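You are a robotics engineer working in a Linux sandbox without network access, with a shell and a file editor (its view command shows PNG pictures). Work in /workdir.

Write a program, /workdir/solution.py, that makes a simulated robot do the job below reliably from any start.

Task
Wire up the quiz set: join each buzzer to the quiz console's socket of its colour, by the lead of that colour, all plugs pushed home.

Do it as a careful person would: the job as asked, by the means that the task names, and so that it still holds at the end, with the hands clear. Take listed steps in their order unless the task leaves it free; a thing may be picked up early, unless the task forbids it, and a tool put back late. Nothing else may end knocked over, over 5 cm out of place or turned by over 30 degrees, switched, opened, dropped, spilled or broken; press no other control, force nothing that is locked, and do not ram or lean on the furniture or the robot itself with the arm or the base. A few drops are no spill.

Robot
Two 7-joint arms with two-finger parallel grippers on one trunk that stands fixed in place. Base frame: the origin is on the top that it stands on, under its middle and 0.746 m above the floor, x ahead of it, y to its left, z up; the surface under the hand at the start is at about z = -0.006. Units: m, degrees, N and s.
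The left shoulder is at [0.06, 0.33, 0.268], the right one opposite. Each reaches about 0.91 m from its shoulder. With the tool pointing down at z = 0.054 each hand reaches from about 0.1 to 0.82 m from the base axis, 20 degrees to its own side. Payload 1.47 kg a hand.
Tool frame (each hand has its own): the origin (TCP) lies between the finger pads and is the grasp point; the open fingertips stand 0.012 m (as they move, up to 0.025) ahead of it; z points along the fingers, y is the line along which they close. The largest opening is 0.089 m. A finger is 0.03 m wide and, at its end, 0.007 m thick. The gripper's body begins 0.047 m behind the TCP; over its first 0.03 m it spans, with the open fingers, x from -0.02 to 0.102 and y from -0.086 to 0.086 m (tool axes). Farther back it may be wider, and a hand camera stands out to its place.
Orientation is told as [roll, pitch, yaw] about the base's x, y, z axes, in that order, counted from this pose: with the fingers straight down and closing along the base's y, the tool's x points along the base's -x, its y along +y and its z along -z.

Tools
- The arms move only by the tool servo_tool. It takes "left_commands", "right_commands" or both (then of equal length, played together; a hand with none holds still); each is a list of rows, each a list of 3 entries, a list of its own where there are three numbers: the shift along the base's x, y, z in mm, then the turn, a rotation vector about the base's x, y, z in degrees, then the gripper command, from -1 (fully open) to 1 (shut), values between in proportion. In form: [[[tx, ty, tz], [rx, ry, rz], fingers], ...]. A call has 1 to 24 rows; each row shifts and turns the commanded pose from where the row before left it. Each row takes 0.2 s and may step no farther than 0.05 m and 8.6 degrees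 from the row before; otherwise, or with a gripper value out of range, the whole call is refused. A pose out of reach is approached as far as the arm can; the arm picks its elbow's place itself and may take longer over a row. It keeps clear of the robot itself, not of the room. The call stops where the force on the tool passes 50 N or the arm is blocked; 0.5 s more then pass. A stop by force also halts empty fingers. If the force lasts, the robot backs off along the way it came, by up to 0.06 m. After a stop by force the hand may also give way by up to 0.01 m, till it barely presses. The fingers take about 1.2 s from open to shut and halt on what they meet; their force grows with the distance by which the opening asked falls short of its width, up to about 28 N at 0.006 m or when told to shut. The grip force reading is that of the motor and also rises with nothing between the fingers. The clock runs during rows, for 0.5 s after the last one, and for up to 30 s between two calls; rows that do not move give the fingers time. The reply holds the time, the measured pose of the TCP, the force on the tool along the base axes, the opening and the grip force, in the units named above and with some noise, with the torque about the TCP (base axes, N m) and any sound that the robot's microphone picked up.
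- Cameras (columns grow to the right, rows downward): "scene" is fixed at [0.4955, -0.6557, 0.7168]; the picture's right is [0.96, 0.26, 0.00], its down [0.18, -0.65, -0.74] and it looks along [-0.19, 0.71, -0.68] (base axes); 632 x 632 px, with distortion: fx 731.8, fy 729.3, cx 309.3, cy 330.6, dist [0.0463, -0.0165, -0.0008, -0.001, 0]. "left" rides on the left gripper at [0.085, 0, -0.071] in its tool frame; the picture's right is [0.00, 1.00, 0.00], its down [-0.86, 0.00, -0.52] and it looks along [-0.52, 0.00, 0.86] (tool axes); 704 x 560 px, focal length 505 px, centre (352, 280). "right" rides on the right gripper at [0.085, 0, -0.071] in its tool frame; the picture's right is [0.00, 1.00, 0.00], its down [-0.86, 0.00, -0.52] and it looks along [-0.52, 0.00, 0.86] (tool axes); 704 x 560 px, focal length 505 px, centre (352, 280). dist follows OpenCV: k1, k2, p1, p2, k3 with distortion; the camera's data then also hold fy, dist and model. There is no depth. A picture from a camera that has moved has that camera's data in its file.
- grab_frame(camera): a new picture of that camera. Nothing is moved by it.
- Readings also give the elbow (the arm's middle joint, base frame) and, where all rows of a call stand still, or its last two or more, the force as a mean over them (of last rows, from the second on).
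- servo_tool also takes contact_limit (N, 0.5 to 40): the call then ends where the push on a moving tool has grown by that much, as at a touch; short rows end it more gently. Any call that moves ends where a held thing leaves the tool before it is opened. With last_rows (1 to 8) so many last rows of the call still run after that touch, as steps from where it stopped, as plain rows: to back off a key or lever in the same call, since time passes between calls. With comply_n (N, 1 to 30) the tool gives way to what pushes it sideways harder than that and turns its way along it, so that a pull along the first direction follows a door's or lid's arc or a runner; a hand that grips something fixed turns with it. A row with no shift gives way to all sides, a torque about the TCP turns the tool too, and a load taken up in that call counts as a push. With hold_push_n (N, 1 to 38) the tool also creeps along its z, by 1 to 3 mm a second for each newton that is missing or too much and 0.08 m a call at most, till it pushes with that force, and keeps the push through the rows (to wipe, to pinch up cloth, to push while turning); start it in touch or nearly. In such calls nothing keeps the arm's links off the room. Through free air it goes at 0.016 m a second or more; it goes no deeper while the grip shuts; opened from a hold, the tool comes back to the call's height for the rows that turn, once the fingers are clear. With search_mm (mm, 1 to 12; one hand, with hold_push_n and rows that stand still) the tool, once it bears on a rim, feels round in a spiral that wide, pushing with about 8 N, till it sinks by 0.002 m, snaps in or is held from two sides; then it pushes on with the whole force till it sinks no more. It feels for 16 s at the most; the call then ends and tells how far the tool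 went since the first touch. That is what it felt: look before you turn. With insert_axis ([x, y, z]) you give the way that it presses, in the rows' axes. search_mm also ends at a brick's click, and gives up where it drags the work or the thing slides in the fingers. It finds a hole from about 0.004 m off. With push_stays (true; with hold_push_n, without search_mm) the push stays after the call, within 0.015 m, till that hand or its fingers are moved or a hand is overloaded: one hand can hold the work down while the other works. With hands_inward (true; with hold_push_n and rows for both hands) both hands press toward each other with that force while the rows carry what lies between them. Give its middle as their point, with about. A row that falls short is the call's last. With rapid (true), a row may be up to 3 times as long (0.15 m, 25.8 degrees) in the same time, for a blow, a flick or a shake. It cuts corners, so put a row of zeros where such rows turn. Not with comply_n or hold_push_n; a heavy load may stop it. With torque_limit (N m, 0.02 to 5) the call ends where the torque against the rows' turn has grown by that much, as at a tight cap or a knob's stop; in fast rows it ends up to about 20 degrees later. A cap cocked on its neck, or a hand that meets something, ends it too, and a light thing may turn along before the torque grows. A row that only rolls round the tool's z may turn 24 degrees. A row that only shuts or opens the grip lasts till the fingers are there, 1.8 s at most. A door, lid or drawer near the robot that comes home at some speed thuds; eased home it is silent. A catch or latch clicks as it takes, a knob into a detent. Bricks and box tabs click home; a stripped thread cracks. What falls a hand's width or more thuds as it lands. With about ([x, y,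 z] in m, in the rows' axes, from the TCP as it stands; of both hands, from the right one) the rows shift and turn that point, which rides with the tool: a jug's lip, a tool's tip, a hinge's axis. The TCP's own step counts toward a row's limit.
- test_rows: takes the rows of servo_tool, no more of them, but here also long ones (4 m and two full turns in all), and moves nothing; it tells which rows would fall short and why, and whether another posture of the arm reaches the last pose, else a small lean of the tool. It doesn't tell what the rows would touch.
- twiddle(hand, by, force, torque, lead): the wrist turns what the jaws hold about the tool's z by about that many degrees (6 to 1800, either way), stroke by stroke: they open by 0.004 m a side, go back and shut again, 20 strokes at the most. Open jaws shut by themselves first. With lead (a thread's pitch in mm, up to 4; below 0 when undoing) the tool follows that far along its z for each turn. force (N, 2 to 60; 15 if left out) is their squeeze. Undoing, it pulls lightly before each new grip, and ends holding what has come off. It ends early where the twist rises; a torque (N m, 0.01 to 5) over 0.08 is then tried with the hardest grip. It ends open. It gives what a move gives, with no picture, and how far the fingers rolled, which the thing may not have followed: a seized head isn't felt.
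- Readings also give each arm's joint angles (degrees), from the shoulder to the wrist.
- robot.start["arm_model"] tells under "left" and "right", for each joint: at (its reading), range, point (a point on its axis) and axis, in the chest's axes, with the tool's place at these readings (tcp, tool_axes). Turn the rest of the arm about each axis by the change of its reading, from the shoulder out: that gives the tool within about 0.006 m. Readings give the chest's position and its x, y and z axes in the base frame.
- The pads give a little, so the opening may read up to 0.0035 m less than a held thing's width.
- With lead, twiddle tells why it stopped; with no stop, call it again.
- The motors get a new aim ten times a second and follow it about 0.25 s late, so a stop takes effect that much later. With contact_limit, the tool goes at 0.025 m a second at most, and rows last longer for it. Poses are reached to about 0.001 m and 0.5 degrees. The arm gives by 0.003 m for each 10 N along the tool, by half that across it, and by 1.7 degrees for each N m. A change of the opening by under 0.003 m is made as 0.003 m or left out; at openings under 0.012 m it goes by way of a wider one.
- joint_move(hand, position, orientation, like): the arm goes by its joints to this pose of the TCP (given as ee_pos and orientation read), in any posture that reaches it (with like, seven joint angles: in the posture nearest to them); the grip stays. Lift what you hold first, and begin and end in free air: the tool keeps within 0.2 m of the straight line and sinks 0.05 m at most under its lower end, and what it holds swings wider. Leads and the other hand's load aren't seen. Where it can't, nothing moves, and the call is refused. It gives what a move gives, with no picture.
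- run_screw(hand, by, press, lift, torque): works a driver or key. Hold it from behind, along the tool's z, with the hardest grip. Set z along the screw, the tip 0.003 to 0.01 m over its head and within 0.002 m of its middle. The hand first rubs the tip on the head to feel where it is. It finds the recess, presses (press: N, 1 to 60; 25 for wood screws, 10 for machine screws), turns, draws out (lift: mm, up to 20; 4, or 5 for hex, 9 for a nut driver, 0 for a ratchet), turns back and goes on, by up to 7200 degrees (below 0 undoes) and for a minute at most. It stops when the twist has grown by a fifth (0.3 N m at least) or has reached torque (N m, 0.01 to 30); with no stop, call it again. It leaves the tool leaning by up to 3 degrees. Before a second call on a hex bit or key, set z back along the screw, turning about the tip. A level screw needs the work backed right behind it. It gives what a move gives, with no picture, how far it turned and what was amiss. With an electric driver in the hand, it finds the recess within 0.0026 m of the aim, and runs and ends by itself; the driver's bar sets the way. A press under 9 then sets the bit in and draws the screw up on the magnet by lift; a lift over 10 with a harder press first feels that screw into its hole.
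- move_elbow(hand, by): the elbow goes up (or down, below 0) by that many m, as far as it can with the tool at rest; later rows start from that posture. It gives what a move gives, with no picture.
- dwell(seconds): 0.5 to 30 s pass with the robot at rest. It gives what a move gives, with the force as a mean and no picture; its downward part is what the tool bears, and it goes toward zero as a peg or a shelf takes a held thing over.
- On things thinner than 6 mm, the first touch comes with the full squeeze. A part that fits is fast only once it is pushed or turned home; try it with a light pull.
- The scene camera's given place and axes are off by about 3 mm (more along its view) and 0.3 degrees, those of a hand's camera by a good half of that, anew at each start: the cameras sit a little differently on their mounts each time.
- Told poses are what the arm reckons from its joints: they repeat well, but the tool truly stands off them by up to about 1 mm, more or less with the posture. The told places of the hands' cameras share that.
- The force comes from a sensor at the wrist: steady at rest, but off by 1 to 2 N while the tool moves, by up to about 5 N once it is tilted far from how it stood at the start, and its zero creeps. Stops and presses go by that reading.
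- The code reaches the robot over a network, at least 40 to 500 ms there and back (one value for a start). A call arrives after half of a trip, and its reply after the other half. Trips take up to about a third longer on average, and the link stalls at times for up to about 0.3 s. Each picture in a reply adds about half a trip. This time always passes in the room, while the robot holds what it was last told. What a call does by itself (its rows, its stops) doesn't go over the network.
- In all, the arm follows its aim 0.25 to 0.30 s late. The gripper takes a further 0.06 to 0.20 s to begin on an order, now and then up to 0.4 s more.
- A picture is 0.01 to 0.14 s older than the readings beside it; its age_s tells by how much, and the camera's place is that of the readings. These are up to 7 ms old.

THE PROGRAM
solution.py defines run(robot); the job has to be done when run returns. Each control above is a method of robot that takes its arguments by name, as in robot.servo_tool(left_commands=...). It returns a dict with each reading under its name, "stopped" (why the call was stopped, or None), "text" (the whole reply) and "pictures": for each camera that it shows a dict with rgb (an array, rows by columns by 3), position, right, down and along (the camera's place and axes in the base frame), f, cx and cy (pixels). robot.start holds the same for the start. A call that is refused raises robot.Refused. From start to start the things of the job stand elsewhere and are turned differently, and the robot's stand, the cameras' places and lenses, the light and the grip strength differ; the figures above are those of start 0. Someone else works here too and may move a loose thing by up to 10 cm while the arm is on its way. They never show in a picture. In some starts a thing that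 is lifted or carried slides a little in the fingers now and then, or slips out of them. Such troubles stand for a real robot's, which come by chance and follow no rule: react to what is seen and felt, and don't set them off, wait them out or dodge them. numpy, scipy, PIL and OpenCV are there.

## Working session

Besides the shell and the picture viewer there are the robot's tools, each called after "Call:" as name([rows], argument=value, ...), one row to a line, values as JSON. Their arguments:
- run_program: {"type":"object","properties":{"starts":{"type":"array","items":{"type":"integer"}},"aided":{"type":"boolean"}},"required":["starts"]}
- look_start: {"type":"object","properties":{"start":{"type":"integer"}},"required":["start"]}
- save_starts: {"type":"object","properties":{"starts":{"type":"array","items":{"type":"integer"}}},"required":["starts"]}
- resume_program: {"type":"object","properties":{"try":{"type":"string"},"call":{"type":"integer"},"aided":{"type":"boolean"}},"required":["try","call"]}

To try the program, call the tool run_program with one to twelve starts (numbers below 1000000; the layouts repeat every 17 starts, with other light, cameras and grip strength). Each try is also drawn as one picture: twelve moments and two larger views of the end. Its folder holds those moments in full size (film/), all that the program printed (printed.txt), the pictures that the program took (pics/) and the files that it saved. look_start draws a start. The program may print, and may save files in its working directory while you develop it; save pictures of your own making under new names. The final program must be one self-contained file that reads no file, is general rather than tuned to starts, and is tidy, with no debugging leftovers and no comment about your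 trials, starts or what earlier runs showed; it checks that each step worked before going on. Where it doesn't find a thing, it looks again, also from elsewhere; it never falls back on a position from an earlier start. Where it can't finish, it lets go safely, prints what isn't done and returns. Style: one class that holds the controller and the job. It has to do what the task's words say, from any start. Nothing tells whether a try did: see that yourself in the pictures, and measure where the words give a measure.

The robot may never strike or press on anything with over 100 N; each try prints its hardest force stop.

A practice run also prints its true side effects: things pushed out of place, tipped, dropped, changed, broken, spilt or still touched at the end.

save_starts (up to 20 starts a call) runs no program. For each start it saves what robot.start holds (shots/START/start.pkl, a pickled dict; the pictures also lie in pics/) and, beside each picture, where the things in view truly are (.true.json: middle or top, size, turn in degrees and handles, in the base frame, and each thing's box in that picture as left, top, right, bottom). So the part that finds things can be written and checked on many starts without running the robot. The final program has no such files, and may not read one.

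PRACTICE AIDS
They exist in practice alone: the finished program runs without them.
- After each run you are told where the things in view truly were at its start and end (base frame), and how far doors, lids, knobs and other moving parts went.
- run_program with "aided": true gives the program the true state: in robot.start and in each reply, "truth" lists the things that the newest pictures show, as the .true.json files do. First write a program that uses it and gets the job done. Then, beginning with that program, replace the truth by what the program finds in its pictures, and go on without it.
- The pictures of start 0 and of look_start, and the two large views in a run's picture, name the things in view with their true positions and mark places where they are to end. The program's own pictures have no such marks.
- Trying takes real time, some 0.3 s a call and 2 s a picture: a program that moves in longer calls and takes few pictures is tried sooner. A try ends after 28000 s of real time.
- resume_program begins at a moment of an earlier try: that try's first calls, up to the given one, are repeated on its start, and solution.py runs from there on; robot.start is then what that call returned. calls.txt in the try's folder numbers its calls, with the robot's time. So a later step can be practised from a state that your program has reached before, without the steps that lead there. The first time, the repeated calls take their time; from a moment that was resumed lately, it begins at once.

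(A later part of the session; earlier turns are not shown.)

```bash
cd /workdir && sed -n 1,470p src/c_job.py
```

```text
# ---------------------------------------------------------------- the job

class QuizWiring:
    """Drives both arms and does the job."""

    def __init__(self, robot):
        self.robot = robot
        self.state = robot.start
        arms = robot.start["arm_model"]
        chest = np.array(robot.start["chest position"])
        self.shoulder = {hand: chest + arms[hand]["point"][0] for hand in HANDS}
        self.wrist_sense = {hand: np.sign(arms[hand]["axis"][6][2]) for hand in HANDS}
        self.opening = dict.fromkeys(HANDS, FULL_OPENING)
        self.table = -0.006                 # until it has been seen, then touched
        self.table_touched = False
        self.seen_table = {}                # its height as each hand's camera has it
        self.seen_middle = dict.fromkeys(HANDS, 0.0)    # and where that has the middle between the fingers
        self.scale = 1.0                    # of the plugs and the console against their usual sizes
        self.row = None                     # a point under the sockets, the way into them, and the room round them
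        self.console = None
        self.parking = {}                   # where each hand waits while the other one works
        self.domes, self.sockets, self.plugs = {}, {}, []
        self.setbacks = []                  # grasps that came to nothing
        self.tries_left = 70
        self.snapped = False                # whether the latest push was heard to snap home

    # ------------------------------------------------------------ the arms

    def pose(self, hand):
        """The measured pose, with the yaw wound as the wrist is."""
        lean = Rotation.from_euler("xyz", self.state[hand + "_orientation"], degrees=True).as_matrix()
        pose = pose_of(self.state[hand + "_ee_pos"], lean @ TOOL_DOWN)
        wound = np.pi + self.wrist_sense[hand] * self.state[hand + "_joint angles"][6] * DEG
        pose[5] += 2 * np.pi * round((wound - self.winding(hand, pose)) / (2 * np.pi))
        return pose

    def force(self, hand):
        return np.array(self.state[hand + "_contact_force"])

    def flange(self, hand, pose):
        """From the shoulder to where the last joint's axis passes the wrist."""
        return pose[:3] - HAND_LENGTH * tool_axes(pose)[:, 2] - self.shoulder[hand]

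    def winding(self, hand, pose):
        """The yaw against the arm's own direction; the last joint's travel is from nought to a full turn."""
        return pose[5] - bearing(self.flange(hand, pose))

    def strain(self, hand, pose):
        """How far the elbow must swing to make up for the last joint; infinite where the arm can't go."""
        pointing, flange = tool_axes(pose)[:, 2], self.flange(hand, pose)
        wrist = flange - WRIST_OFFSET * unit(flange - (flange @ pointing) * pointing)
        stretch, twist = np.linalg.norm(wrist), self.winding(hand, pose) - np.pi
        swing = max(0.0, abs(twist) - 170 * DEG)
        if stretch > 0.640 or swing > np.interp(stretch, [0.42, 0.52, 0.62], [38, 28, 3]) * DEG:
            return np.inf
        lifted = wrist + UP * max(0.0, self.table + TRAVEL_HEIGHT - pose[2])
        elbow = placed((elbow_ahead(lifted), -0.4 * np.sign(twist) * np.sin(swing), 0), self.shoulder[hand], bearing(flange))
        return swing if self.has_room(hand, pose, elbow) else np.inf

    def has_room(self, hand, pose, elbow):
        """Whether an arm stays over the work and clear of its column, the mast and the waiting arm."""
        axes, other = tool_axes(pose), other_hand(hand)
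        camera = pose[:3] + axes @ CAMERA_PLACE
        arm = np.array([self.shoulder[hand], elbow, pose[:3] - HAND_LENGTH * axes[:, 2], pose[:3]])
        if ((arm[1:] @ self.row.outward.T + [[0], [0.02], [0.02]] > self.row.bounds).any()
                or apart(pose, arm[0]) < 0.215 or apart(camera, arm[0]) < 0.15
                or distance_to_line(np.zeros((1, 2)), arm)[0] < 0.1):
            return False
        if apart(pose, (0, 0)) < 0.22 and any(meets(solid, hand_points(0.026, pose), 0.004) for solid in MAST):
            return False
        if other not in self.parking:
            return True
        waiting = np.array([self.shoulder[other], self.parking[other]])
        return ((distance_to_line(np.vstack([arm[1:], camera]), waiting) > (0.2, 0.17, 0.17, 0.13)).all()
                and distance_to_line(waiting[1:], arm)[0] > 0.2)

    def windings(self, hand, pose):
        """The pose with each winding of the wrist that reaches it, and the cost of that."""
        now = self.winding(hand, self.pose(hand))
        for turns in (-1, 0, 1, 2):
            wound = np.array([*pose[:5], wrap(pose[5]) + 2 * np.pi * turns])
            if abs(self.winding(hand, wound) - np.pi) < 215 * DEG and np.isfinite(strain := self.strain(hand, wound)):
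                yield wound, strain + 0.03 * abs(self.winding(hand, wound) - now)

    def send(self, hand, steps, **options):
        """Plays rows of (shift, turn); tells whether they ran to their end."""
        fingers = float(np.clip(1 - 2 * self.opening[hand] / FULL_OPENING, -1, 1))
        rows = [[(1000 * step[:3]).tolist(), (step[3:] / DEG).tolist(), fingers] for step in steps]
        for first in range(0, len(rows), 24):
            self.state = self.robot.servo_tool(**{hand + "_commands": rows[first:first + 24]}, **options)
            self.snapped |= "snap" in str(self.state.get("heard"))
            if self.state["stopped"]:
                return False
        return True

    def path(self, hand, start, goal, pace):
        """Rows along a line that bends round the arm's own column and the mast."""
        count = int(max(1, np.linalg.norm(goal[:3] - start[:3]) / pace, abs(goal[5] - start[5]) / ROW_TURN))
        ends = self.winding(hand, start), self.winding(hand, goal)
        while True:
            poses = np.linspace(start, goal, count + 1)
            for pose, winding in zip(poses[1:-1], np.linspace(*ends, count + 1)[1:-1]):
                for centre, room in ((self.shoulder[hand][:2], 0.38), (np.zeros(2), 0.18)):
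                    room = min(room, apart(start, centre), apart(goal, centre))
                    pose[:2] = centre + (pose[:2] - centre) * max(1.0, room / apart(pose, centre))
                pose[5] += winding - self.winding(hand, pose)
            axes = Rotation.from_matrix([tool_axes(pose) for pose in poses])
            steps = np.hstack([np.diff(poses[:, :3], axis=0), (axes[1:] * axes[:-1].inv()).as_rotvec()])
            if np.linalg.norm(steps[:, :3], axis=1).max() <= pace and np.linalg.norm(steps[:, 3:], axis=1).max() < ROW_TURN:
                return list(steps)
            count += 1

    def move(self, hand, *goals, pace=0.045, rest=0, **options):
        """Goes through the poses in turn; tells whether it got to the last one."""
        steps, start = [], self.pose(hand)
        for goal in goals:
            steps += [np.zeros(6)] * bool(steps) + self.path(hand, start, goal, pace)
            start = goal
        finished = self.send(hand, steps + [np.zeros(6)] * rest, **options)
        miss = self.pose(hand) - goals[-1]
        return finished and np.linalg.norm(miss[:3]) < 0.005 and np.linalg.norm(miss[3:]) < 3 * DEG

    def settle(self, hand, goal):
        """A short move that is made once more if it ends off the mark."""
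        arrived = self.move(hand, goal, pace=0.01, rest=1)
        if arrived and np.linalg.norm(self.pose(hand)[:3] - goal[:3]) > 0.0008:
            arrived = self.move(hand, goal, pace=0.01, rest=1)
        return arrived

    def cross_over(self, hand, goal, **options):
        """Goes up, across above the boxes and down; tells whether it got there."""
        start, height = self.pose(hand), self.table + TRAVEL_HEIGHT
        stops = [shifted(end, UP * (height - end[2])) for end in (start, goal) if height - end[2] > 0.006]
        if self.move(hand, *stops, goal, rest=1, **options):
            return True
        free = not self.state["stopped"] and np.linalg.norm(self.force(hand)) < 12
        return free and np.linalg.norm((self.pose(hand) - goal)[:3]) < 0.02 and self.move(hand, goal, pace=0.01, rest=1)

    def travel(self, hand, goal, **options):
        self.park(other_hand(hand))
        return self.cross_over(hand, goal, **options)

    def set_fingers(self, hand, opening):
        self.opening[hand] = opening
        self.send(hand, [np.zeros(6)])
        return self.state[hand + "_grip_width"]

    def tuck_elbow(self, hand):
        """Brings an elbow that has swung out back over its arm."""
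        pose = self.pose(hand)
        elbow = np.array(self.state[hand + "_elbow"]) - self.shoulder[hand]
        aside = elbow @ heading(bearing(self.flange(hand, pose)) + np.pi / 2)
        if abs(aside) > 0.07 and self.strain(hand, pose) == 0:
            self.state = self.robot.move_elbow(hand=hand, by=0.2)

    def parked(self, hand, spot):
        winding = np.clip(self.winding(hand, self.pose(hand)), 40 * DEG, 320 * DEG)
        return np.array([*spot[:2], self.table + PARKING_HEIGHT, 0, 0, winding + bearing(spot - self.shoulder[hand])])

    def park(self, hand):
        """Takes an arm out of the other one's way."""
        if hand in self.parking and apart(self.pose(hand), self.parking[hand]) > 0.015:
            self.cross_over(hand, self.parked(hand, self.parking[hand]))
            self.tuck_elbow(hand)

    def set_row(self, origin, yaw):
        """Notes the row of boxes, how far behind and beside it the arms may go, and where they wait."""
        outward, domes = heading(yaw + np.array([0, 90, -90]) * DEG), np.array([self.dome(colour) for colour in self.domes])
        bounds = np.array([origin @ outward[0], *(domes @ outward[1:].T).max(axis=0)]) + ELBOW_ROOM
        bounds = np.max([bounds, *(outward @ shoulder + 0.01 for shoulder in self.shoulder.values())], axis=0)
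        self.row, self.parking = Record(origin=origin * [1, 1, 0], yaw=yaw, outward=outward, bounds=bounds), {}
        for hand, side in zip(HANDS, (1, -1)):
            for spot in self.shoulder[hand] + 0.42 * heading(side * np.arange(25, -30, -1) * DEG):
                if self.strain(hand, self.parked(hand, spot)) == 0:
                    self.parking[hand] = spot
                    break

    # ------------------------------------------------------------ looking

    def picture(self, camera):
        view = make_view(self.robot.grab_frame(camera=camera)["pictures"][camera])
        view.hand = camera
        return view

    def viewpoints(self, hand, targets, distance, slant):
        """Poses that aim the camera at each target, facing the row as squarely as they can, and their cost."""
        best, yaw = (np.inf, None), self.row.yaw
        for swing, lean in product(np.array([0, -12, 12, -25, 25, -40, 40, -55, 55]) * DEG, (slant, max(slant, 40 * DEG))):
            tilt = heading(yaw + swing + np.pi / 2) * (CAMERA_SLANT - lean)
            axes = tool_axes([0, 0, 0, *tilt[:2], yaw + swing])
            offset = distance * (UP * np.cos(lean) - heading(yaw + swing) * np.sin(lean)) - axes @ CAMERA_PLACE
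            poses = [np.array([*(target + offset), *tilt[:2], yaw + swing]) for target in targets]
            for first, cost in self.windings(hand, poses[0]):
                wound = [np.array([*pose[:5], first[5]]) for pose in poses]
                cost += 2 * sum(self.strain(hand, pose) for pose in wound) + 0.5 * abs(swing) + lean - slant
                cost += 1.5 * abs(np.linalg.norm(self.flange(hand, first)) - 0.45)
                if cost < best[0]:
                    best = cost, wound
        return best

    def look_at(self, targets, distance, slant, hands=HANDS):
        """A picture of each target by the hand that gets there best; it aims nearer the row's middle if it must."""
        inward = unit((self.row.origin - targets[0]) * [1, 1, 0] + 1e-9)
        for shift in np.outer((0.0, 0.05, 0.1), inward):
            (_, poses), hand = min(((self.viewpoints(hand, targets + shift, distance, slant), hand) for hand in hands),
                                   key=lambda each: each[0][0])
            if poses:
                return [self.look_from(hand, pose, FULL_OPENING) for pose in poses]
        return []

    def look_from(self, hand, pose, opening):
        self.opening[hand] = opening
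        self.travel(hand, pose)
        self.tuck_elbow(hand)
        return self.picture(hand)

    def note_domes(self, views):
        for view in views:
            for colour, place in find_domes(view, self.table):
                self.domes.setdefault(colour, []).append(place)
        if len(self.domes) > 1:
            places = np.array([self.dome(colour) for colour in self.domes])
            centre = places.mean(axis=0)
            way = np.cross(np.linalg.svd(places - centre)[2][0], UP)
            way *= np.sign(way @ centre)
            self.set_row(centre - DOME_SETBACK * way, bearing(way))

    def dome(self, colour):
        places = np.array(self.domes[colour])
        return places[apart(places[:, None], places).sum(axis=1).argmin()]

    def along_row(self, point):
        return (point - self.row.origin) @ heading(self.row.yaw + np.pi / 2)

    def row_point(self, along, ahead, height):
        return placed((-ahead, along, height), self.row.origin + UP * self.table, self.row.yaw)

    def find_row(self):
        """Finds the four buzzers by their buttons, and so the row that the boxes stand in."""
        self.note_domes(make_view(self.state["pictures"][camera]) for camera in ("right", "left", "scene"))
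        for pitch, hand in product((20 * DEG, -15 * DEG), HANDS):
            if len(self.domes) < 2:
                pose = self.pose(hand)
                self.move(hand, np.array([*pose[:2], 0.38, *heading(pose[5] + np.pi / 2)[:2] * pitch, pose[5]]))
                self.note_domes([self.picture(hand), self.picture("scene")])
        for beyond, distance in ((0.05, 0.36), (0.3, 0.42), (0.0, 0.28)):
            if 2 <= len(self.domes) < 4:
                spread = [self.along_row(self.dome(colour)) for colour in self.domes]
                ends = [self.row_point(along, -DOME_SETBACK, DOME_HEIGHT) for along in (min(spread) - beyond, max(spread) + beyond)]
                for end in sorted(ends, key=np.linalg.norm):
                    if len(self.domes) < 4:
                        self.note_domes(self.look_at([end], distance, 30 * DEG) + [self.picture("scene")])
        if len(self.domes) < 4:
            raise RuntimeError("not all four buzzers were found")

    def sight_sockets(self, spot, hands=HANDS, distance=0.22, slant=50 * DEG):
        """Looks at the sockets round a spot from two places and works out where they are."""
        aside = 0.045 * heading(self.row.yaw + np.pi / 2)
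        for view in self.look_at([spot - aside, spot + aside], distance, slant, hands):
            for colour, place, edge in find_discs(view, self.table):
                if abs((place - self.row.origin) @ heading(self.row.yaw)) < 0.06:
                    box = "buzzer" if apart(place, self.dome(colour)) < 0.08 else "console"
                    socket = self.sockets.setdefault((colour, box), Record(
                        colour=colour, box=box, place=place, yaw=self.row.yaw, sightings={}, seen={},
                        looked=set(), missed=[], filled=False, snapped=False, pressed=False, checked=False, doubts=0, pulls=0))
                    if not socket.seen or apart(place, socket.place) < 0.025:
                        self.add_sighting(socket, view, place, edge)
        self.fit_row()

    def add_sighting(self, socket, view, place, edge):
        sightings = socket.sightings.setdefault(view.hand, [])
        sightings[:] = sightings[-2:] + [(view.eye, edge)]
        if max(np.linalg.norm(eye - view.eye) for eye, _ in sightings) > 0.04:
            centre, yaw, radius, misfit = fit_disc(sightings, place, self.row.yaw)
            if misfit < 0.0007 and 0.85 < radius / DISC_RADIUS < 1.2 and abs(yaw - self.row.yaw) < 30 * DEG:
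                socket.place = socket.seen[view.hand] = centre
                socket.yaw, socket.radius = yaw, radius

    def fit_row(self):
        """The console's direction and size, and the table's height, from the sockets measured so far."""
        console = [socket for socket in self.sockets.values() if socket.box == "console" and socket.seen]
        for hand in HANDS:
            places = sorted((socket.seen[hand] for socket in console if hand in socket.seen), key=self.along_row)
            if len(places) == 4:
                self.scale = apart(places[0], places[3]) / (3 * SOCKET_PITCH)
                self.console = Record(origin=np.mean(places, axis=0),
                                      yaw=self.row.yaw + wrap(bearing(places[3] - places[0]) - np.pi / 2 - self.row.yaw))
            if heights := [socket.seen[hand][2] for socket in self.sockets.values() if hand in socket.seen]:
                self.seen_table[hand] = np.median(heights) - SOCKET_HEIGHT * self.scale
        for socket in console if self.console else ():
            socket.yaw = self.console.yaw
        if self.seen_table and not self.table_touched:
            self.table = np.mean(list(self.seen_table.values()))

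    def find_sockets(self):
        """Measures all eight sockets: between the buzzers first, then at each one and past the row's ends."""
        stations = np.sort([self.along_row(self.dome(colour)) for colour in COLOURS])
        between = (stations[1:] + stations[:-1]) / 2
        for along in between:
            self.sight_sockets(self.row_point(along, 0, SOCKET_HEIGHT))
        for distance, slant in ((0.19, 56 * DEG), (0.25, 42 * DEG)):
            for colour in COLOURS:
                if not getattr(self.sockets.get((colour, "buzzer")), "seen", None):
                    spot = self.row_point(self.along_row(self.dome(colour)), 0, SOCKET_HEIGHT)
                    self.sight_sockets(spot, HANDS, distance, slant)
            wide = np.diff(stations) > 0.25
            for along in between[wide] if wide.any() else stations[[0, 3]] + [-0.2, 0.2]:
                if not self.console:
                    self.sight_sockets(self.row_point(along, 0, SOCKET_HEIGHT), HANDS, distance + 0.02, slant)
        self.sockets = {key: socket for key, socket in self.sockets.items() if socket.seen}
        if not self.console:
            raise RuntimeError("the console's sockets were not found")
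        self.set_row(self.console.origin, self.console.yaw)

    def seen_place(self, socket, hand):
        """Where a socket is according to a hand's camera."""
        height = self.seen_table.get(hand, self.table) + SOCKET_HEIGHT * self.scale
        return socket.seen.get(hand, np.array([*socket.place[:2], height]))

    def as_seen(self, hand, point):
        """Where a point between the fingers is according to that hand's camera."""
        return np.array([point[0], self.seen_middle[hand], point[2] + self.table - self.seen_table.get(hand, self.table)])

    def solids(self):
        """The boxes, the seated plugs and the mast's foot."""
        size, console = self.scale, self.console
        solids = [Solid(console.origin, console.yaw, (0, 0.128 * size), 0.106 * size, (0, 0.063 * size))]
        for socket in self.sockets.values():
            if socket.box == "buzzer":
                solids += [Solid(socket.place, socket.yaw, (0, 0.087 * size), 0.043 * size, (0, 0.055 * size)),
                           Solid(socket.place, socket.yaw, (0.008, 0.079 * size), 0.036 * size, (0, 0.082 * size))]
            if socket.filled:
                solids.append(Solid(socket.place, socket.yaw, (-0.04 * size, 0), 0.0075 * size, (0.02 * size, 0.036 * size)))
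        return [solid._replace(foot=np.array([*solid.foot[:2], self.table])) for solid in solids] + MAST[:2]

    def collides(self, pose, opening):
        """Whether the hand would meet any of these on its way down to a pose."""
        points = hand_points(opening, pose)
        return any(meets(solid, points, 0.003) for solid in self.solids() if apart(solid.foot, pose) < 0.3)

    def read_table(self, view):
        """Adds to a hand's picture what each pixel shows."""
        pose, table = self.pose(view.hand), self.seen_table.get(view.hand, self.table)
        solids = [placed(block(length, (-half, half), heights), [*foot[:2], table], yaw)
                  for foot, yaw, length, half, heights in self.solids()]
        fingers = pose[:3] + hand_blocks(self.state[view.hand + "_grip_width"])[2:] @ tool_axes(pose).T
        view.span = 0.01 * view.focal / np.linalg.norm(at_height(view, view.middle, table) - view.eye)
        view.hidden = covered(view, solids, 2) | covered(view, fingers, 8)
        view.maps = colour_maps(view, view.hidden, view.span)
        view.things = np.max([view.maps[colour] for colour in COLOURS], axis=0) * ~view.hidden
        view.table = table
        return view

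    def note_plugs(self, view):
        """Renews what is known of the loose plugs in a picture's field."""
        self.read_table(view)
        found = []
        for colour in COLOURS:
            plugs = [plug for plug in find_plugs(view, colour, view.table, self.scale)
                     if -0.62 < (plug.front - self.row.origin) @ heading(self.row.yaw) < 0.15]
            found += plugs[:len(self.open_sockets(colour))]
        for plug in found:
            plug.cord, plug.holds = trace_cord(plug, self.scale), {}

        def still_there(plug):
            if any(new.colour == plug.colour and apart(new.front, plug.front) < 0.012 for new in found):
                return False
            ends = project(view, plug_line(plug, self.scale, 0, -0.04))
            return sample(np.float32(view.hidden), ends, outside=1.0).max() > 0

        known = sorted(found + [plug for plug in self.plugs if still_there(plug)], key=lambda plug: -min(plug.sureness, 1.4))
        self.plugs = [plug for colour in COLOURS
                      for plug in [each for each in known if each.colour == colour][:len(self.open_sockets(colour))]]
        return found

    def open_sockets(self, colour=None):
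        return [socket for socket in self.sockets.values() if not socket.filled and colour in (None, socket.colour)]

    def survey(self, thorough):
        """Looks over the table before the row for the plugs that are missing."""
        stations = [(along, 0.13, 0.40, 18) for along in (0.27, 0.0, -0.27)]
        if thorough:
            stations = ([(along, 0.07, 0.27, 35) for along in np.linspace(-0.36, 0.36, 5)]
                        + [(along, 0.33, 0.42, 5) for along in (0.3, 0.0, -0.3)])
        for along, ahead, distance, slant in stations:
            if len(self.plugs) < len(self.open_sockets()):
                for view in self.look_at([self.row_point(along, ahead, 0)], distance, slant * DEG):
                    self.note_plugs(view)

    def follow_cords(self):
        """Follows the cords of half-plugged leads; a plug that can't be made out is at the end of its cord."""
        for socket in self.sockets.values():
            if socket.filled and self.open_sockets(socket.colour):
                for view in self.look_at([self.row_point(self.along_row(socket.place), 0.1, 0)], 0.42, 15 * DEG):
                    seated = Record(colour=socket.colour, front=socket.place, yaw=socket.yaw, view=self.read_table(view))
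                    cord = trace_cord(seated, self.scale, CORD_LENGTH)[::-1]
                    if len(cord) > 20:
                        yaw = bearing(cord[0] - cord[4])
                        self.plugs.append(Record(colour=socket.colour, front=cord[0] + 0.038 * heading(yaw), yaw=yaw, view=view,
                                                 cord=cord[:-10], holds={"barrel": [], "pin": []}, sureness=0))

    # ------------------------------------------------------------ planning

    def spots_to_hold(self, plug, part):
        """Places for the fingers on a plug's barrel, its pin or its cord, the freest and handiest first."""
        if part not in plug.holds:
            scale, spots = self.scale, []
            if part == "cord":
                low = plug.cord * [1, 1, 0] + UP * (plug.view.table + CORD_RADIUS)
                places = [(0.02 * index, low[index - 2:index + 3].mean(axis=0), bearing(low[index - 2] - low[index + 2]))
                          for index in range(3, len(low) - 3, 2)]
            else:
                stations = (0.018, 0.025) if part == "pin" else (-0.020, -0.0175, -0.024, -0.028)
                places = [(8 * abs(along - stations[0]), plug_line(plug, scale, along)[0], plug.yaw) for along in stations]
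            for (cost, middle, yaw), (slack, aside) in product(places, ((0.006, 0), (0.003, 0), (0.003, -0.0015), (0.003, 0.0015))):
                opening = 2 * (max(RADII[part] * scale, 0.004) + slack)
                middle = middle + aside * heading(yaw + np.pi / 2)
                hanging = any(socket.filled and apart(socket.place, middle) < 0.17 for socket in self.sockets.values())
                crowd = max(clutter(plug, self.plugs, scale, middle, yaw, opening, height)
                            for height in (0.004, 0.011, 0.019, 0.027)[:2 + 2 * hanging])
                cost += 0.1 * (slack < 0.004) + 30 * abs(aside) + crowd / 100 + 2.5 * (crowd > 10)
                spots.append(Record(cost=cost, middle=middle, height=middle[2] - plug.view.table, yaw=yaw,
                                    opening=opening, crowded=crowd > 10))
            plug.holds[part] = spots
        return plug.holds[part]

    def mishaps(self, plug, hand, middle):
        """What speaks against a grasp, from those that came to nothing."""
        return sum(grasp.weight * (0.15 + 0.15 * (grasp.hand == hand) + (apart(grasp.middle, middle) < 0.003))
                   for grasp in self.setbacks if grasp.plug.colour == plug.colour)

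    def hold_poses(self, hand, spot, yaw, radius):
        """Poses that put the fingertips on the table round a spot: upright first, then leaning out to reach farther."""
        outward = unit((spot.middle - self.shoulder[hand]) * [1, 1, 0])
        lengthwise = heading(yaw) * np.sign(heading(yaw) @ outward)
        for lean, way in [(0.0, outward), *product(np.array([5, 10, 15, 20]) * DEG, (lengthwise, outward))]:
            pose = np.array([0, 0, 0, *(lean * np.cross(way, UP))[:2], yaw])
            axes = tool_axes(pose)
            lifted = (spot.opening / 2 + FINGER_PROFILE[0][0][1]) * abs(axes[2, 1])
            if lifted < 0.55 * radius:
                depth = FINGER_REACH - (spot.height - TIP_CLEARANCE - lifted - 0.015 * abs(axes[2, 0])) / np.cos(lean)
                pose[:3] = np.array([*spot.middle[:2], self.table + spot.height]) - depth * axes[:, 2]
                yield pose, lean

    def grasps(self, plug, hand, part, backwards=False):
        """The best way for a hand to take a part of a lead, for each winding of the wrist."""
        spots = [(spot.cost + self.mishaps(plug, hand, spot.middle), spot) for spot in self.spots_to_hold(plug, part)]
        for cost, spot in sorted(spots, key=lambda each: each[0]):
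            for pose, lean in self.hold_poses(hand, spot, spot.yaw + np.pi * backwards, RADII[part]):
                ways = list(self.windings(hand, pose))
                if ways and self.collides(pose, spot.opening):
                    break
                if ways:
                    axes, front = tool_axes(pose), np.array([*plug.front[:2], self.table + BARREL_RADIUS * self.scale])
                    cost += 2 * lean + 0.3 * backwards + max(0.0, 1.6 - plug.sureness)
                    return [Record(plug=plug, hand=hand, part=part, pose=wound, socket=None, weight=1.0, lean=lean,
                                   middle=spot.middle, opening=spot.opening, crowded=spot.crowded, cost=cost + extra,
                                   front=self.as_seen(hand, (front - pose[:3]) @ axes), axis=heading(plug.yaw) @ axes)
                            for wound, extra in ways]
        return []

    def aimed(self, grasp, socket, gap, roll):
        """The pose that holds the plug in line with a socket, with its tip that far before it."""
        way, axes = heading(socket.yaw), tool_axes([0, 0, 0, 0, 0, socket.yaw])
        axes = turn(way * roll) @ Rotation.align_vectors(way, axes @ grasp.axis)[0].as_matrix() @ axes
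        front = self.seen_place(socket, grasp.hand) - (PIN_LENGTH * self.scale + gap) * way
        pose = pose_of(front - axes @ grasp.front, axes)
        pose[5] = grasp.pose[5] + wrap(pose[5] - grasp.pose[5])
```

```bash
cd /workdir && sed -n 470,900p src/c_job.py
```

```text
        pose[5] = grasp.pose[5] + wrap(pose[5] - grasp.pose[5])
        return pose

    def way_in(self, grasp, socket):
        """The least roll about the plug's axis with which the arm reaches into a socket, and the cost."""
        rolls = [(abs(roll) + 0.6 * socket.missed.count((grasp.hand, roll)), roll) for roll in np.arange(-35, 36, 7) * DEG]
        for cost, roll in sorted(rolls):
            strain = max(self.strain(grasp.hand, self.aimed(grasp, socket, gap, roll))
                         for gap in (STAND_OFF, -PIN_LENGTH - 0.004))
            if np.isfinite(strain):
                return roll, strain + cost
        return 0.0, np.inf

    def detour(self, plug, socket):
        """What it costs to bring this plug to this socket: the way, and the loose plugs its cord may fall on."""
        cost = apart(plug.front, socket.place)
        near, far = socket.place - np.outer((0.04, 0.11), heading(socket.yaw))
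        cord = np.vstack([plug_line(plug, 1.0, -0.04, 0), near, far, plug_line(plug, 1.0, -0.13)])
        for other in self.plugs:
            if other is not plug:
                gap = distance_to_line(plug_line(other, self.scale, PIN_LENGTH, 0, -BARREL_LENGTH), cord).min()
                cost += 0.35 * np.exp(-(gap / 0.025) ** 2)
        for mate, other in product(self.plugs, self.open_sockets(plug.colour)):
            if mate is not plug and mate.colour == plug.colour and other is not socket:
                cost += 0.5 * ((self.along_row(plug.front) > self.along_row(mate.front))
                               != (self.along_row(socket.place) > self.along_row(other.place)))
        return cost

    def plan(self, plugs, hands=HANDS):
        """The best grasp of one of these plugs; its socket is None where the plug must be moved first."""
        options = []
        for plug, hand in product(plugs, hands):
            for grasp, socket in product(self.grasps(plug, hand, "barrel"), self.open_sockets(plug.colour)):
                roll, cost = self.way_in(grasp, socket) if grasp.lean < 8 * DEG else (0.0, np.inf)
                cost += (grasp.cost + self.detour(plug, socket) + apart(socket.place, self.shoulder[hand])
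                         + 0.3 * apart(plug.front, self.pose(hand)))
                options.append(Record(**{**vars(grasp), "socket": socket, "roll": roll, "cost": cost}))
        if min((option.cost for option in options), default=np.inf) > REGRASP_COST:
            for plug, hand, part, backwards in product(plugs, hands, RADII, (False, True)):
                for grasp in self.grasps(plug, hand, part, backwards):
                    grasp.cost += REGRASP_COST + 0.2 * (part != "barrel") + apart(plug.front, self.shoulder[hand])
                    options.append(grasp)
        return min((option for option in options if np.isfinite(option.cost)), key=lambda option: option.cost, default=None)

    def resting_place(self, grasp):
        """A pose that lays the held plug down in the open, where a hand can take it to a socket."""
        plug, sockets = grasp.plug, self.open_sockets(grasp.plug.colour)
        around = placed(block(np.arange(-0.055, 0.035, 0.004), np.arange(-0.028, 0.029, 0.004), (0,)), np.zeros(3), 0)
        anchors = [socket.place for socket in self.sockets.values() if socket.filled and socket.colour == plug.colour]
        places = []
        for along, ahead, swing in product(np.arange(-0.36, 0.37, 0.03), np.arange(0.07, 0.26, 0.03), (0, -25 * DEG, 25 * DEG)):
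            front, yaw = self.row_point(along, ahead, BARREL_RADIUS * self.scale), self.row.yaw + swing
            if apart(front, plug.front) < 0.3 and all(apart(front, anchor) < 0.72 * CORD_LENGTH for anchor in anchors):
                points = placed(around, front, yaw)
                taken = sample(plug.view.things, project(plug.view, points), outside=0.05)
                taken[distance_to_line(points, np.vstack([plug.front + 0.002 * heading(plug.yaw), plug.cord])) < 0.01] = 0
                backward = (plug.front - front) @ heading(plug.yaw)
                cost = (8 * taken.mean() + apart(front, plug.front) + 0.1 * abs(swing)
                        + 0.7 * min(apart(front, socket.place) for socket in sockets)
                        + 4 * max(0.0, 0.05 - backward) * (grasp.part == "cord"))
                places.append((cost, front, yaw))
        steers = apart(grasp.middle, plug.front) < 0.095
        for _, front, yaw in sorted(places, key=lambda place: place[0])[:150 * steers]:
            spin = turn(UP * wrap(yaw - plug.yaw))
            pose = np.array([*(front + spin @ (grasp.pose[:3] - plug.front))[:2], grasp.pose[2],
                             *(spin @ [*grasp.pose[3:5], 0])[:2], grasp.pose[5] + wrap(yaw - plug.yaw)])
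            if np.isfinite(self.strain(grasp.hand, pose)) and not self.collides(pose, 0.03):
                laid = Record(colour=plug.colour, front=front, yaw=yaw, sureness=2)
                laid.holds = {"barrel": [Record(cost=0, middle=plug_line(laid, self.scale, -0.02)[0], yaw=yaw,
                                                height=BARREL_RADIUS, opening=0.03, crowded=False)]}
                if any(np.isfinite(self.way_in(again, socket)[1]) for hand in HANDS
                       for again in self.grasps(laid, hand, "barrel") if not again.lean for socket in sockets):
                    return pose
        for back in (0.14, 0.1, 0.06)[2 * steers:]:
            pose = shifted(grasp.pose, -back * self.lie(grasp))
            if np.isfinite(self.strain(grasp.hand, pose)) and not self.collides(pose, 0.03):
                return pose
        return grasp.pose

    def lie(self, grasp):
        """The way from the fingers to the barrel of the plug that they draw along."""
        if grasp.part == "cord":
            return unit((plug_line(grasp.plug, self.scale, -BARREL_LENGTH)[0] - grasp.middle) * [1, 1, 0])
        return heading(grasp.plug.yaw) * (-1 if grasp.part == "pin" else 1)

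    # ------------------------------------------------------------ handling

    def close_look(self, hand, pose):
        """The plugs seen from straight above a pose."""
        above = np.array([*pose[:2], self.table + 0.135, *pose[3:]])
        return self.note_plugs(self.look_from(hand, above, 0.06))

    def lower(self, hand, pose):
        """Comes down gently till the hand touches something near this pose; tells whether it did."""
        if not self.move(hand, shifted(pose, 0.016 * UP), pace=0.025):
            return False
        self.move(hand, shifted(pose, -0.008 * UP), pace=0.002, contact_limit=3)
        return bool(self.state["stopped"])

    def pick(self, grasp):
        """Takes hold as planned; tells whether the right thing is between the fingers."""
        hand = grasp.hand
        self.opening[hand] = grasp.opening
        if not (self.move(hand, shifted(grasp.pose, 0.07 * UP), rest=2) and self.lower(hand, grasp.pose)):
            return False
        touch = self.pose(hand)[2] + TIP_CLEARANCE - grasp.pose[2]
        if touch > (0.003 if self.table_touched else 0.0065):
            return False
        if not grasp.lean:
            self.send(hand, [np.array([0, 0, TIP_CLEARANCE, 0, 0, 0])])
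        grasp.width = self.set_fingers(hand, 0.0)
        if not -0.0035 < grasp.width - 2 * RADII[grasp.part] * self.scale < 0.002:
            return False
        if not (grasp.lean or grasp.crowded) and (touch < 0.001 or not self.table_touched):
            self.table, self.table_touched = self.table + touch, True
        elif self.table_touched:
            grasp.front[2] += self.pose(hand)[2] - grasp.pose[2]
        grasp.pose = self.pose(hand)
        return True

    def holding(self, grasp):
        return self.state[grasp.hand + "_grip_width"] > 0.6 * grasp.width

    def let_go(self, hand, opening=0.028):
        """Opens the fingers a little and draws them away."""
        self.set_fingers(hand, max(opening, self.opening[hand]))
        pose = self.pose(hand)
        clear = shifted(pose, -0.03 * tool_axes(pose)[:, 2])
        self.move(hand, clear, shifted(clear, UP * max(0.0, self.table + TRAVEL_HEIGHT - clear[2])), pace=0.03)

    def overlaid(self, plug):
        """Whether a cord or a seated plug may lie over this plug's pin."""
        middle = plug_line(plug, self.scale, 0.011)[0]
        pin = plug_line(plug, self.scale, *np.linspace(0, PIN_LENGTH + 0.006, 8))
        seated = [socket.place - np.outer((0, 0.045), heading(socket.yaw)) for socket in self.sockets.values() if socket.filled]
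        return (any(clutter(plug, (), self.scale, middle, plug.yaw, 0.008, height) > 10 for height in (0.008, 0.018, 0.028))
                or any(distance_to_line(pin, line).min() < 0.014 for line in seated))

    def dipped(self, pose, way, back, rise, dip):
        """A pose drawn back against a way and up, with what points along that way dipped."""
        tipped = pose_of(pose[:3] - back * way + rise * UP, turn(np.cross(UP, way) * dip) @ tool_axes(pose))
        tipped[5] = pose[5] + wrap(tipped[5] - pose[5])
        return tipped

    def draw_out(self, grasp):
        """Slides what is held out from under whatever lies on it."""
        hand, way, stops = grasp.hand, self.lie(grasp), []
        for back, rise, dip in ((0.015, 0.005, 0), (0.03, 0.010, 6), (0.045, 0.014, 12), (0.06, 0.035, 18)):
            poses = [self.dipped(grasp.pose, way, back, rise, share * dip * DEG * (grasp.part == "barrel")) for share in (1, 0)]
            poses = [pose for pose in poses if np.isfinite(self.strain(hand, pose)) and not self.collides(pose, grasp.width)]
            if not poses:
                break
            stops.append(poses[0])
        if stops and not self.move(hand, *stops, pace=0.008, contact_limit=CORD_PULL) and self.holding(grasp):
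            self.move(hand, stops[0], pace=0.008)

    def shed(self, grasp):
        """Draws the held plug back with its pin dipped, so that a cord on the pin slides off."""
        hand, way = grasp.hand, heading(grasp.socket.yaw)
        start = self.aimed(grasp, grasp.socket, STAND_OFF, grasp.roll)
        for dip, back in product(np.array([55, 40, 25]) * DEG, (0.1, 0.05, 0.0)):
            stops = [self.dipped(start, way, 0.3 * back, 0.07, 0), self.dipped(start, way, 0.3 * back, 0.1, dip),
                     self.dipped(start, way, back, 0.08, dip), self.dipped(start, way, back, 0.1, 0)]
            if all(np.isfinite(self.strain(hand, stop)) for stop in stops):
                return self.move(hand, *stops, pace=0.02)
        return True

    def lay_down(self, grasp):
        """Puts what is held where it is easier to take, or else where it was."""
        hand = grasp.hand
        for goal, care in ((self.resting_place(grasp), {"contact_limit": CORD_PULL}), (grasp.pose, {})):
            if self.holding(grasp) and self.travel(hand, shifted(goal, 0.03 * UP), pace=0.02, **care):
                self.lower(hand, goal)
                break
        self.let_go(hand, grasp.opening)

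    def check_grip(self, grasp):
        """Measures how the plug sits in the fingers; tells whether that will do, and whether a cord is on its pin."""
        view, pose = self.picture(grasp.hand), self.pose(grasp.hand)
        front, dip, sureness = fit_held(view, grasp.plug.colour, pose, grasp.front, np.arcsin(grasp.axis[2]), self.scale)
        if sureness < 0.25 or abs(dip) > 18 * DEG or not -0.036 < front[0] < -0.012:
            return False, False
        grasp.front, grasp.axis = front, held_axes(dip + 0.5 * DEG)
        self.seen_middle[grasp.hand] = front[1]
        return True, cord_on_pin(view, pose, front, dip, self.scale)

    def press(self, hand, way, limit, reach, unloaded):
        """Pushes straight, giving way to the sides, up to a snap, a force or a depth; then eases off."""
        start, told, aside = self.pose(hand)[:3], np.zeros(3), np.zeros(3)
        force = np.zeros(3)
        for _ in range(40):
            push = -force @ way
            if self.snapped or push > limit or (self.pose(hand)[:3] - start) @ way > reach:
                break
            aside = 0.5 * aside + 0.00025 * (force + push * way)
            step = aside + way * np.clip(0.0003 * (limit + 3 - push), 0.001, 0.003)
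            if self.send(hand, [np.append(step, np.zeros(3)), np.zeros(6)]):
                told = told + step
            elif "left the tool" in self.state["stopped"]:
                told = self.pose(hand)[:3] - start
            else:
                return
            if "short by" in self.state["text"] or np.linalg.norm(self.pose(hand)[:3] - start - told) > 0.04:
                break
            force = self.force(hand) - unloaded
        self.send(hand, [np.append(0.45 * (self.pose(hand)[:3] - start - told), np.zeros(3))] * 2)

    def push_in(self, grasp):
        """Feels the held plug into its socket and presses it on; tells whether it went well in."""
        hand, socket = grasp.hand, grasp.socket
        way, mouth = heading(socket.yaw), self.aimed(grasp, socket, 0.0, grasp.roll)
        self.settle(hand, shifted(mouth, -0.005 * way))
        unloaded, self.snapped = self.force(hand), False
        self.send(hand, [np.zeros(6)] * 8, hold_push_n=12, search_mm=5, insert_axis=way.tolist())
        depth, *aside = (self.pose(hand) - mouth)[:3] @ turn(UP * socket.yaw)
        if not self.snapped and (depth < 0.005 or np.linalg.norm(aside) > 0.007 or not self.holding(grasp)):
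            return False
        self.press(hand, way, GRIP_PUSH, PIN_LENGTH * self.scale + 0.004 - depth, unloaded)
        return self.snapped or (self.pose(hand) - mouth)[:3] @ way > 0.014

    def approach(self, grasp):
        """Brings the held plug before its socket, with another roll if need be; tells whether it is there."""
        for _ in range(3):
            grasp.roll, cost = self.way_in(grasp, grasp.socket)
            if np.isinf(cost) or not self.holding(grasp):
                return False
            if self.travel(grasp.hand, self.aimed(grasp, grasp.socket, STAND_OFF, grasp.roll), pace=0.025):
                return self.holding(grasp)
            if self.holding(grasp):
                grasp.socket.missed.append((grasp.hand, grasp.roll))
        return False

    def plug_in(self, grasp):
        """Carries a held plug to its socket and pushes it home; tells whether it is in."""
        hand, socket = grasp.hand, grasp.socket
        ready, sheds, pushes = self.approach(grasp), 0, 0
        self.snapped = False
        while ready and pushes < 2:
            fit, hooked = self.check_grip(grasp)
            if not fit:
                break
            if hooked and sheds < 2:
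                sheds += 1
                ready = self.shed(grasp) and self.approach(grasp)
            elif self.push_in(grasp) or not self.holding(grasp):
                return self.leave_plug(grasp)
            else:
                pushes += 1
                self.move(hand, self.aimed(grasp, socket, STAND_OFF, grasp.roll), pace=0.01, rest=1)
                ready = self.holding(grasp)
        if not self.holding(grasp):
            return self.leave_plug(grasp)
        self.lay_down(grasp)
        return False

    def leave_plug(self, grasp):
        """Lets go; tells whether the plug has stayed in a socket, which is looked at unless it snapped."""
        hand, snapped = grasp.hand, self.snapped
        sockets = [socket for socket in self.open_sockets(grasp.plug.colour) if apart(socket.place, self.pose(hand)) < 0.065]
        self.let_go(hand)
        for socket in sockets:
            socket.filled, socket.snapped, socket.pressed = True, snapped, False
            if not snapped:
                self.make_sure(socket, self.read_table(self.picture(hand)))
        return any(socket.filled for socket in sockets)

    def straddle(self, socket, gap, behind):
        """Brings open fingers round the plug in a socket, that far behind its front; gives the grasp if it can."""
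        options, before = [], np.array([*(socket.place - 0.05 * heading(socket.yaw)), 0, 0, wrap(socket.yaw)])
        for hand, turns in product(HANDS, (-1, 0, 1)):
            option = Record(hand=hand, pose=before + [0, 0, 0, 0, 0, 2 * np.pi * turns], socket=socket, part="barrel", opening=0.028,
                            front=self.as_seen(hand, [-behind, 0, FINGER_REACH - 0.0065]), axis=held_axes(0.0))
            option.roll, option.cost = self.way_in(option, socket)
            option.cost += (0.3 * (hand not in socket.seen) + apart(socket.place, self.pose(hand))
                            + 0.05 * abs(option.pose[5] - self.pose(hand)[5]))
            options.append(option)
        grasp = min(options, key=lambda option: option.cost)
        if np.isinf(grasp.cost):
            return None
        pose = self.aimed(grasp, socket, gap - PIN_LENGTH * self.scale, grasp.roll)
        self.opening[grasp.hand] = grasp.opening
        if self.travel(grasp.hand, pose, pace=0.03) and self.settle(grasp.hand, pose):
            return grasp
        socket.missed.append((grasp.hand, grasp.roll))
        self.let_go(grasp.hand)
        return None

    def push_from_behind(self, socket, gap):
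        """Presses a plug home by the back of its barrel, with the fingers loosely round its boot."""
        if grasp := self.straddle(socket, gap, BARREL_LENGTH * self.scale + 0.019):
            self.set_fingers(grasp.hand, 0.0087 * self.scale)
            self.snapped = False
            self.press(grasp.hand, heading(socket.yaw), HARD_PUSH, gap + 0.01, self.force(grasp.hand))
            socket.snapped, socket.pressed = socket.snapped or self.snapped, True
            self.let_go(grasp.hand)

    def plug_in_afresh(self, socket, gap, view):
        """Pulls out a plug that is barely in or won't go home, frees its pin and pushes it in again."""
        socket.pulls += 1
        if grasp := self.straddle(socket, gap, 0.023):
            hand, way = grasp.hand, heading(socket.yaw)
            grasp.width = self.set_fingers(hand, 0.0)
            socket.filled = grasp.width > BARREL_RADIUS
            if socket.filled:
                self.press(hand, -way, HARD_PUSH, PIN_LENGTH * self.scale + 0.005 - gap, self.force(hand))
            if not (socket.filled and self.holding(grasp)) or (socket.place - self.pose(hand)[:3]) @ way < 0.05:
                self.let_go(hand)
                return
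            socket.filled = False
            drop = UP * (BARREL_RADIUS - SOCKET_HEIGHT) * self.scale
            grasp.plug = Record(colour=socket.colour, front=socket.place - 0.1 * way + drop, yaw=socket.yaw, view=view)
            grasp.plug.cord, grasp.middle = plug_line(grasp.plug, self.scale, -0.04, -0.1), grasp.plug.front
            grasp.pose = shifted(self.aimed(grasp, socket, 0.1 - PIN_LENGTH * self.scale, grasp.roll), drop)
            self.move(hand, self.aimed(grasp, socket, STAND_OFF, grasp.roll), pace=0.01)
            if socket.pressed:
                self.shed(grasp)
            self.plug_in(grasp)

    def make_sure(self, socket, view):
        """Looks whether a socket's plug is home, and takes the next step toward that if it isn't."""
        gap = seat_gap(view, socket, self.seen_place(socket, view.hand), self.scale)
        socket.checked = False
        if gap is None:
            socket.doubts += 1
            empty = any(colour == socket.colour and apart(place, socket.place) < 0.015 for colour, place, _ in find_discs(view, view.table))
            if empty or (socket.doubts > 2 and not socket.snapped):
                socket.filled, socket.doubts = False, 0
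            socket.checked = socket.doubts > 2
        elif gap < SEAT_TOLERANCE * (socket.snapped + socket.pressed) and (socket.snapped or socket.pressed):
            socket.checked = True
        elif (gap < 0.016 and not socket.pressed) or socket.pulls > 2:
            self.push_from_behind(socket, max(gap, 0.0))
        else:
            self.plug_in_afresh(socket, gap, view)

    def inspect(self, slant):
        """Looks at all the plugs that are taken to be in; tells whether each one was home."""
        sockets = sorted((socket for socket in self.sockets.values() if socket.filled), key=lambda each: self.along_row(each.place))
        for _, group in groupby(sockets, key=lambda socket: socket.box == "console" or socket.colour):
            group = list(group)
            for view in self.look_at([np.mean([socket.place for socket in group], axis=0)], 0.22, slant):
                self.read_table(view)
                for socket in group:
                    self.make_sure(socket, view)
        return all(socket.checked for socket in sockets)

    def step(self, grasp):
        """Looks again at the chosen plug and, if the plan still stands, carries it out."""
        hand, colour = grasp.hand, grasp.plug.colour
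        if grasp.socket and hand not in {*grasp.socket.seen, *grasp.socket.looked}:
            grasp.socket.looked.add(hand)
            self.sight_sockets(grasp.socket.place, [hand])
        seen = [plug for plug in self.close_look(hand, grasp.pose) if plug.colour == colour]
        near = [plug for plug in seen if apart(plug.front, grasp.plug.front) < 0.012]
        if grasp.part == "cord" and not seen:
            near = [grasp.plug]
        fresh = self.plan(near, [hand])
        if (not fresh or apart(fresh.pose, grasp.pose) > 0.03 or abs(fresh.pose[5] - grasp.pose[5]) > 40 * DEG
                or fresh.cost > grasp.cost + 0.8 or (fresh.socket and hand not in {*fresh.socket.seen, *fresh.socket.looked})):
            grasp.weight = 0.2
            self.setbacks.append(grasp)
            return
        done = False
        if not self.pick(fresh):
            self.let_go(hand, fresh.opening)
        else:
            if fresh.part != "barrel" or fresh.crowded or self.overlaid(fresh.plug):
                self.draw_out(fresh)
            if fresh.socket:
                done = self.plug_in(fresh)
            else:
                self.lay_down(fresh)
        self.plugs = [plug for plug in self.plugs if plug is not fresh.plug]
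        if done:
            self.setbacks = [each for each in self.setbacks if each.plug.colour != colour]
        else:
            self.setbacks.append(fresh)
            self.close_look(hand, self.pose(hand))

    def plug_in_loose_plugs(self):
        """Goes on till all sockets are filled or no more can be done."""
        blind = 0
        while self.open_sockets() and self.tries_left and blind < 4:
            self.tries_left -= 1
            grasp = self.plan(self.plugs)
            if len(self.plugs) < len(self.open_sockets()) and not (grasp and grasp.cost < REGRASP_COST):
                self.survey(thorough=blind == 1)
                if blind > 1 and not self.plugs:
                    self.follow_cords()
                grasp = self.plan(self.plugs)
            if grasp:
                blind = 0
                self.step(grasp)
            else:
                blind, self.plugs = blind + 1, []

    def withdraw(self):
        """Sets down whatever a hand still holds and takes both hands clear of the work."""
        for hand in HANDS:
            if self.opening[hand] < 0.02:
                pose = self.pose(hand)
                self.move(hand, np.array([*pose[:2], self.table + FINGER_REACH, *pose[3:]]), pace=0.004, contact_limit=3)
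                self.let_go(hand)
            self.park(hand)

    def run(self):
        try:
            self.find_row()
            self.find_sockets()
            for slant in np.array([30, 15, 42] * 2) * DEG:
                try:
                    self.plug_in_loose_plugs()
                    if self.inspect(slant):
                        break
                except self.robot.Refused as refusal:
                    print("A move was refused:", refusal)
                    self.withdraw()
        except (RuntimeError, self.robot.Refused) as trouble:
            print("Stopped early:", trouble)
        self.withdraw()
        undone = [f"{colour} lead at the {box}" for colour, box in product(COLOURS, ("buzzer", "console"))
                  if not getattr(self.sockets.get((colour, box)), "checked", False)]
        print("Not seen to be home: " + ", ".join(undone) if undone else "All eight plugs are home.")


def run(robot):
    QuizWiring(robot).run()
```

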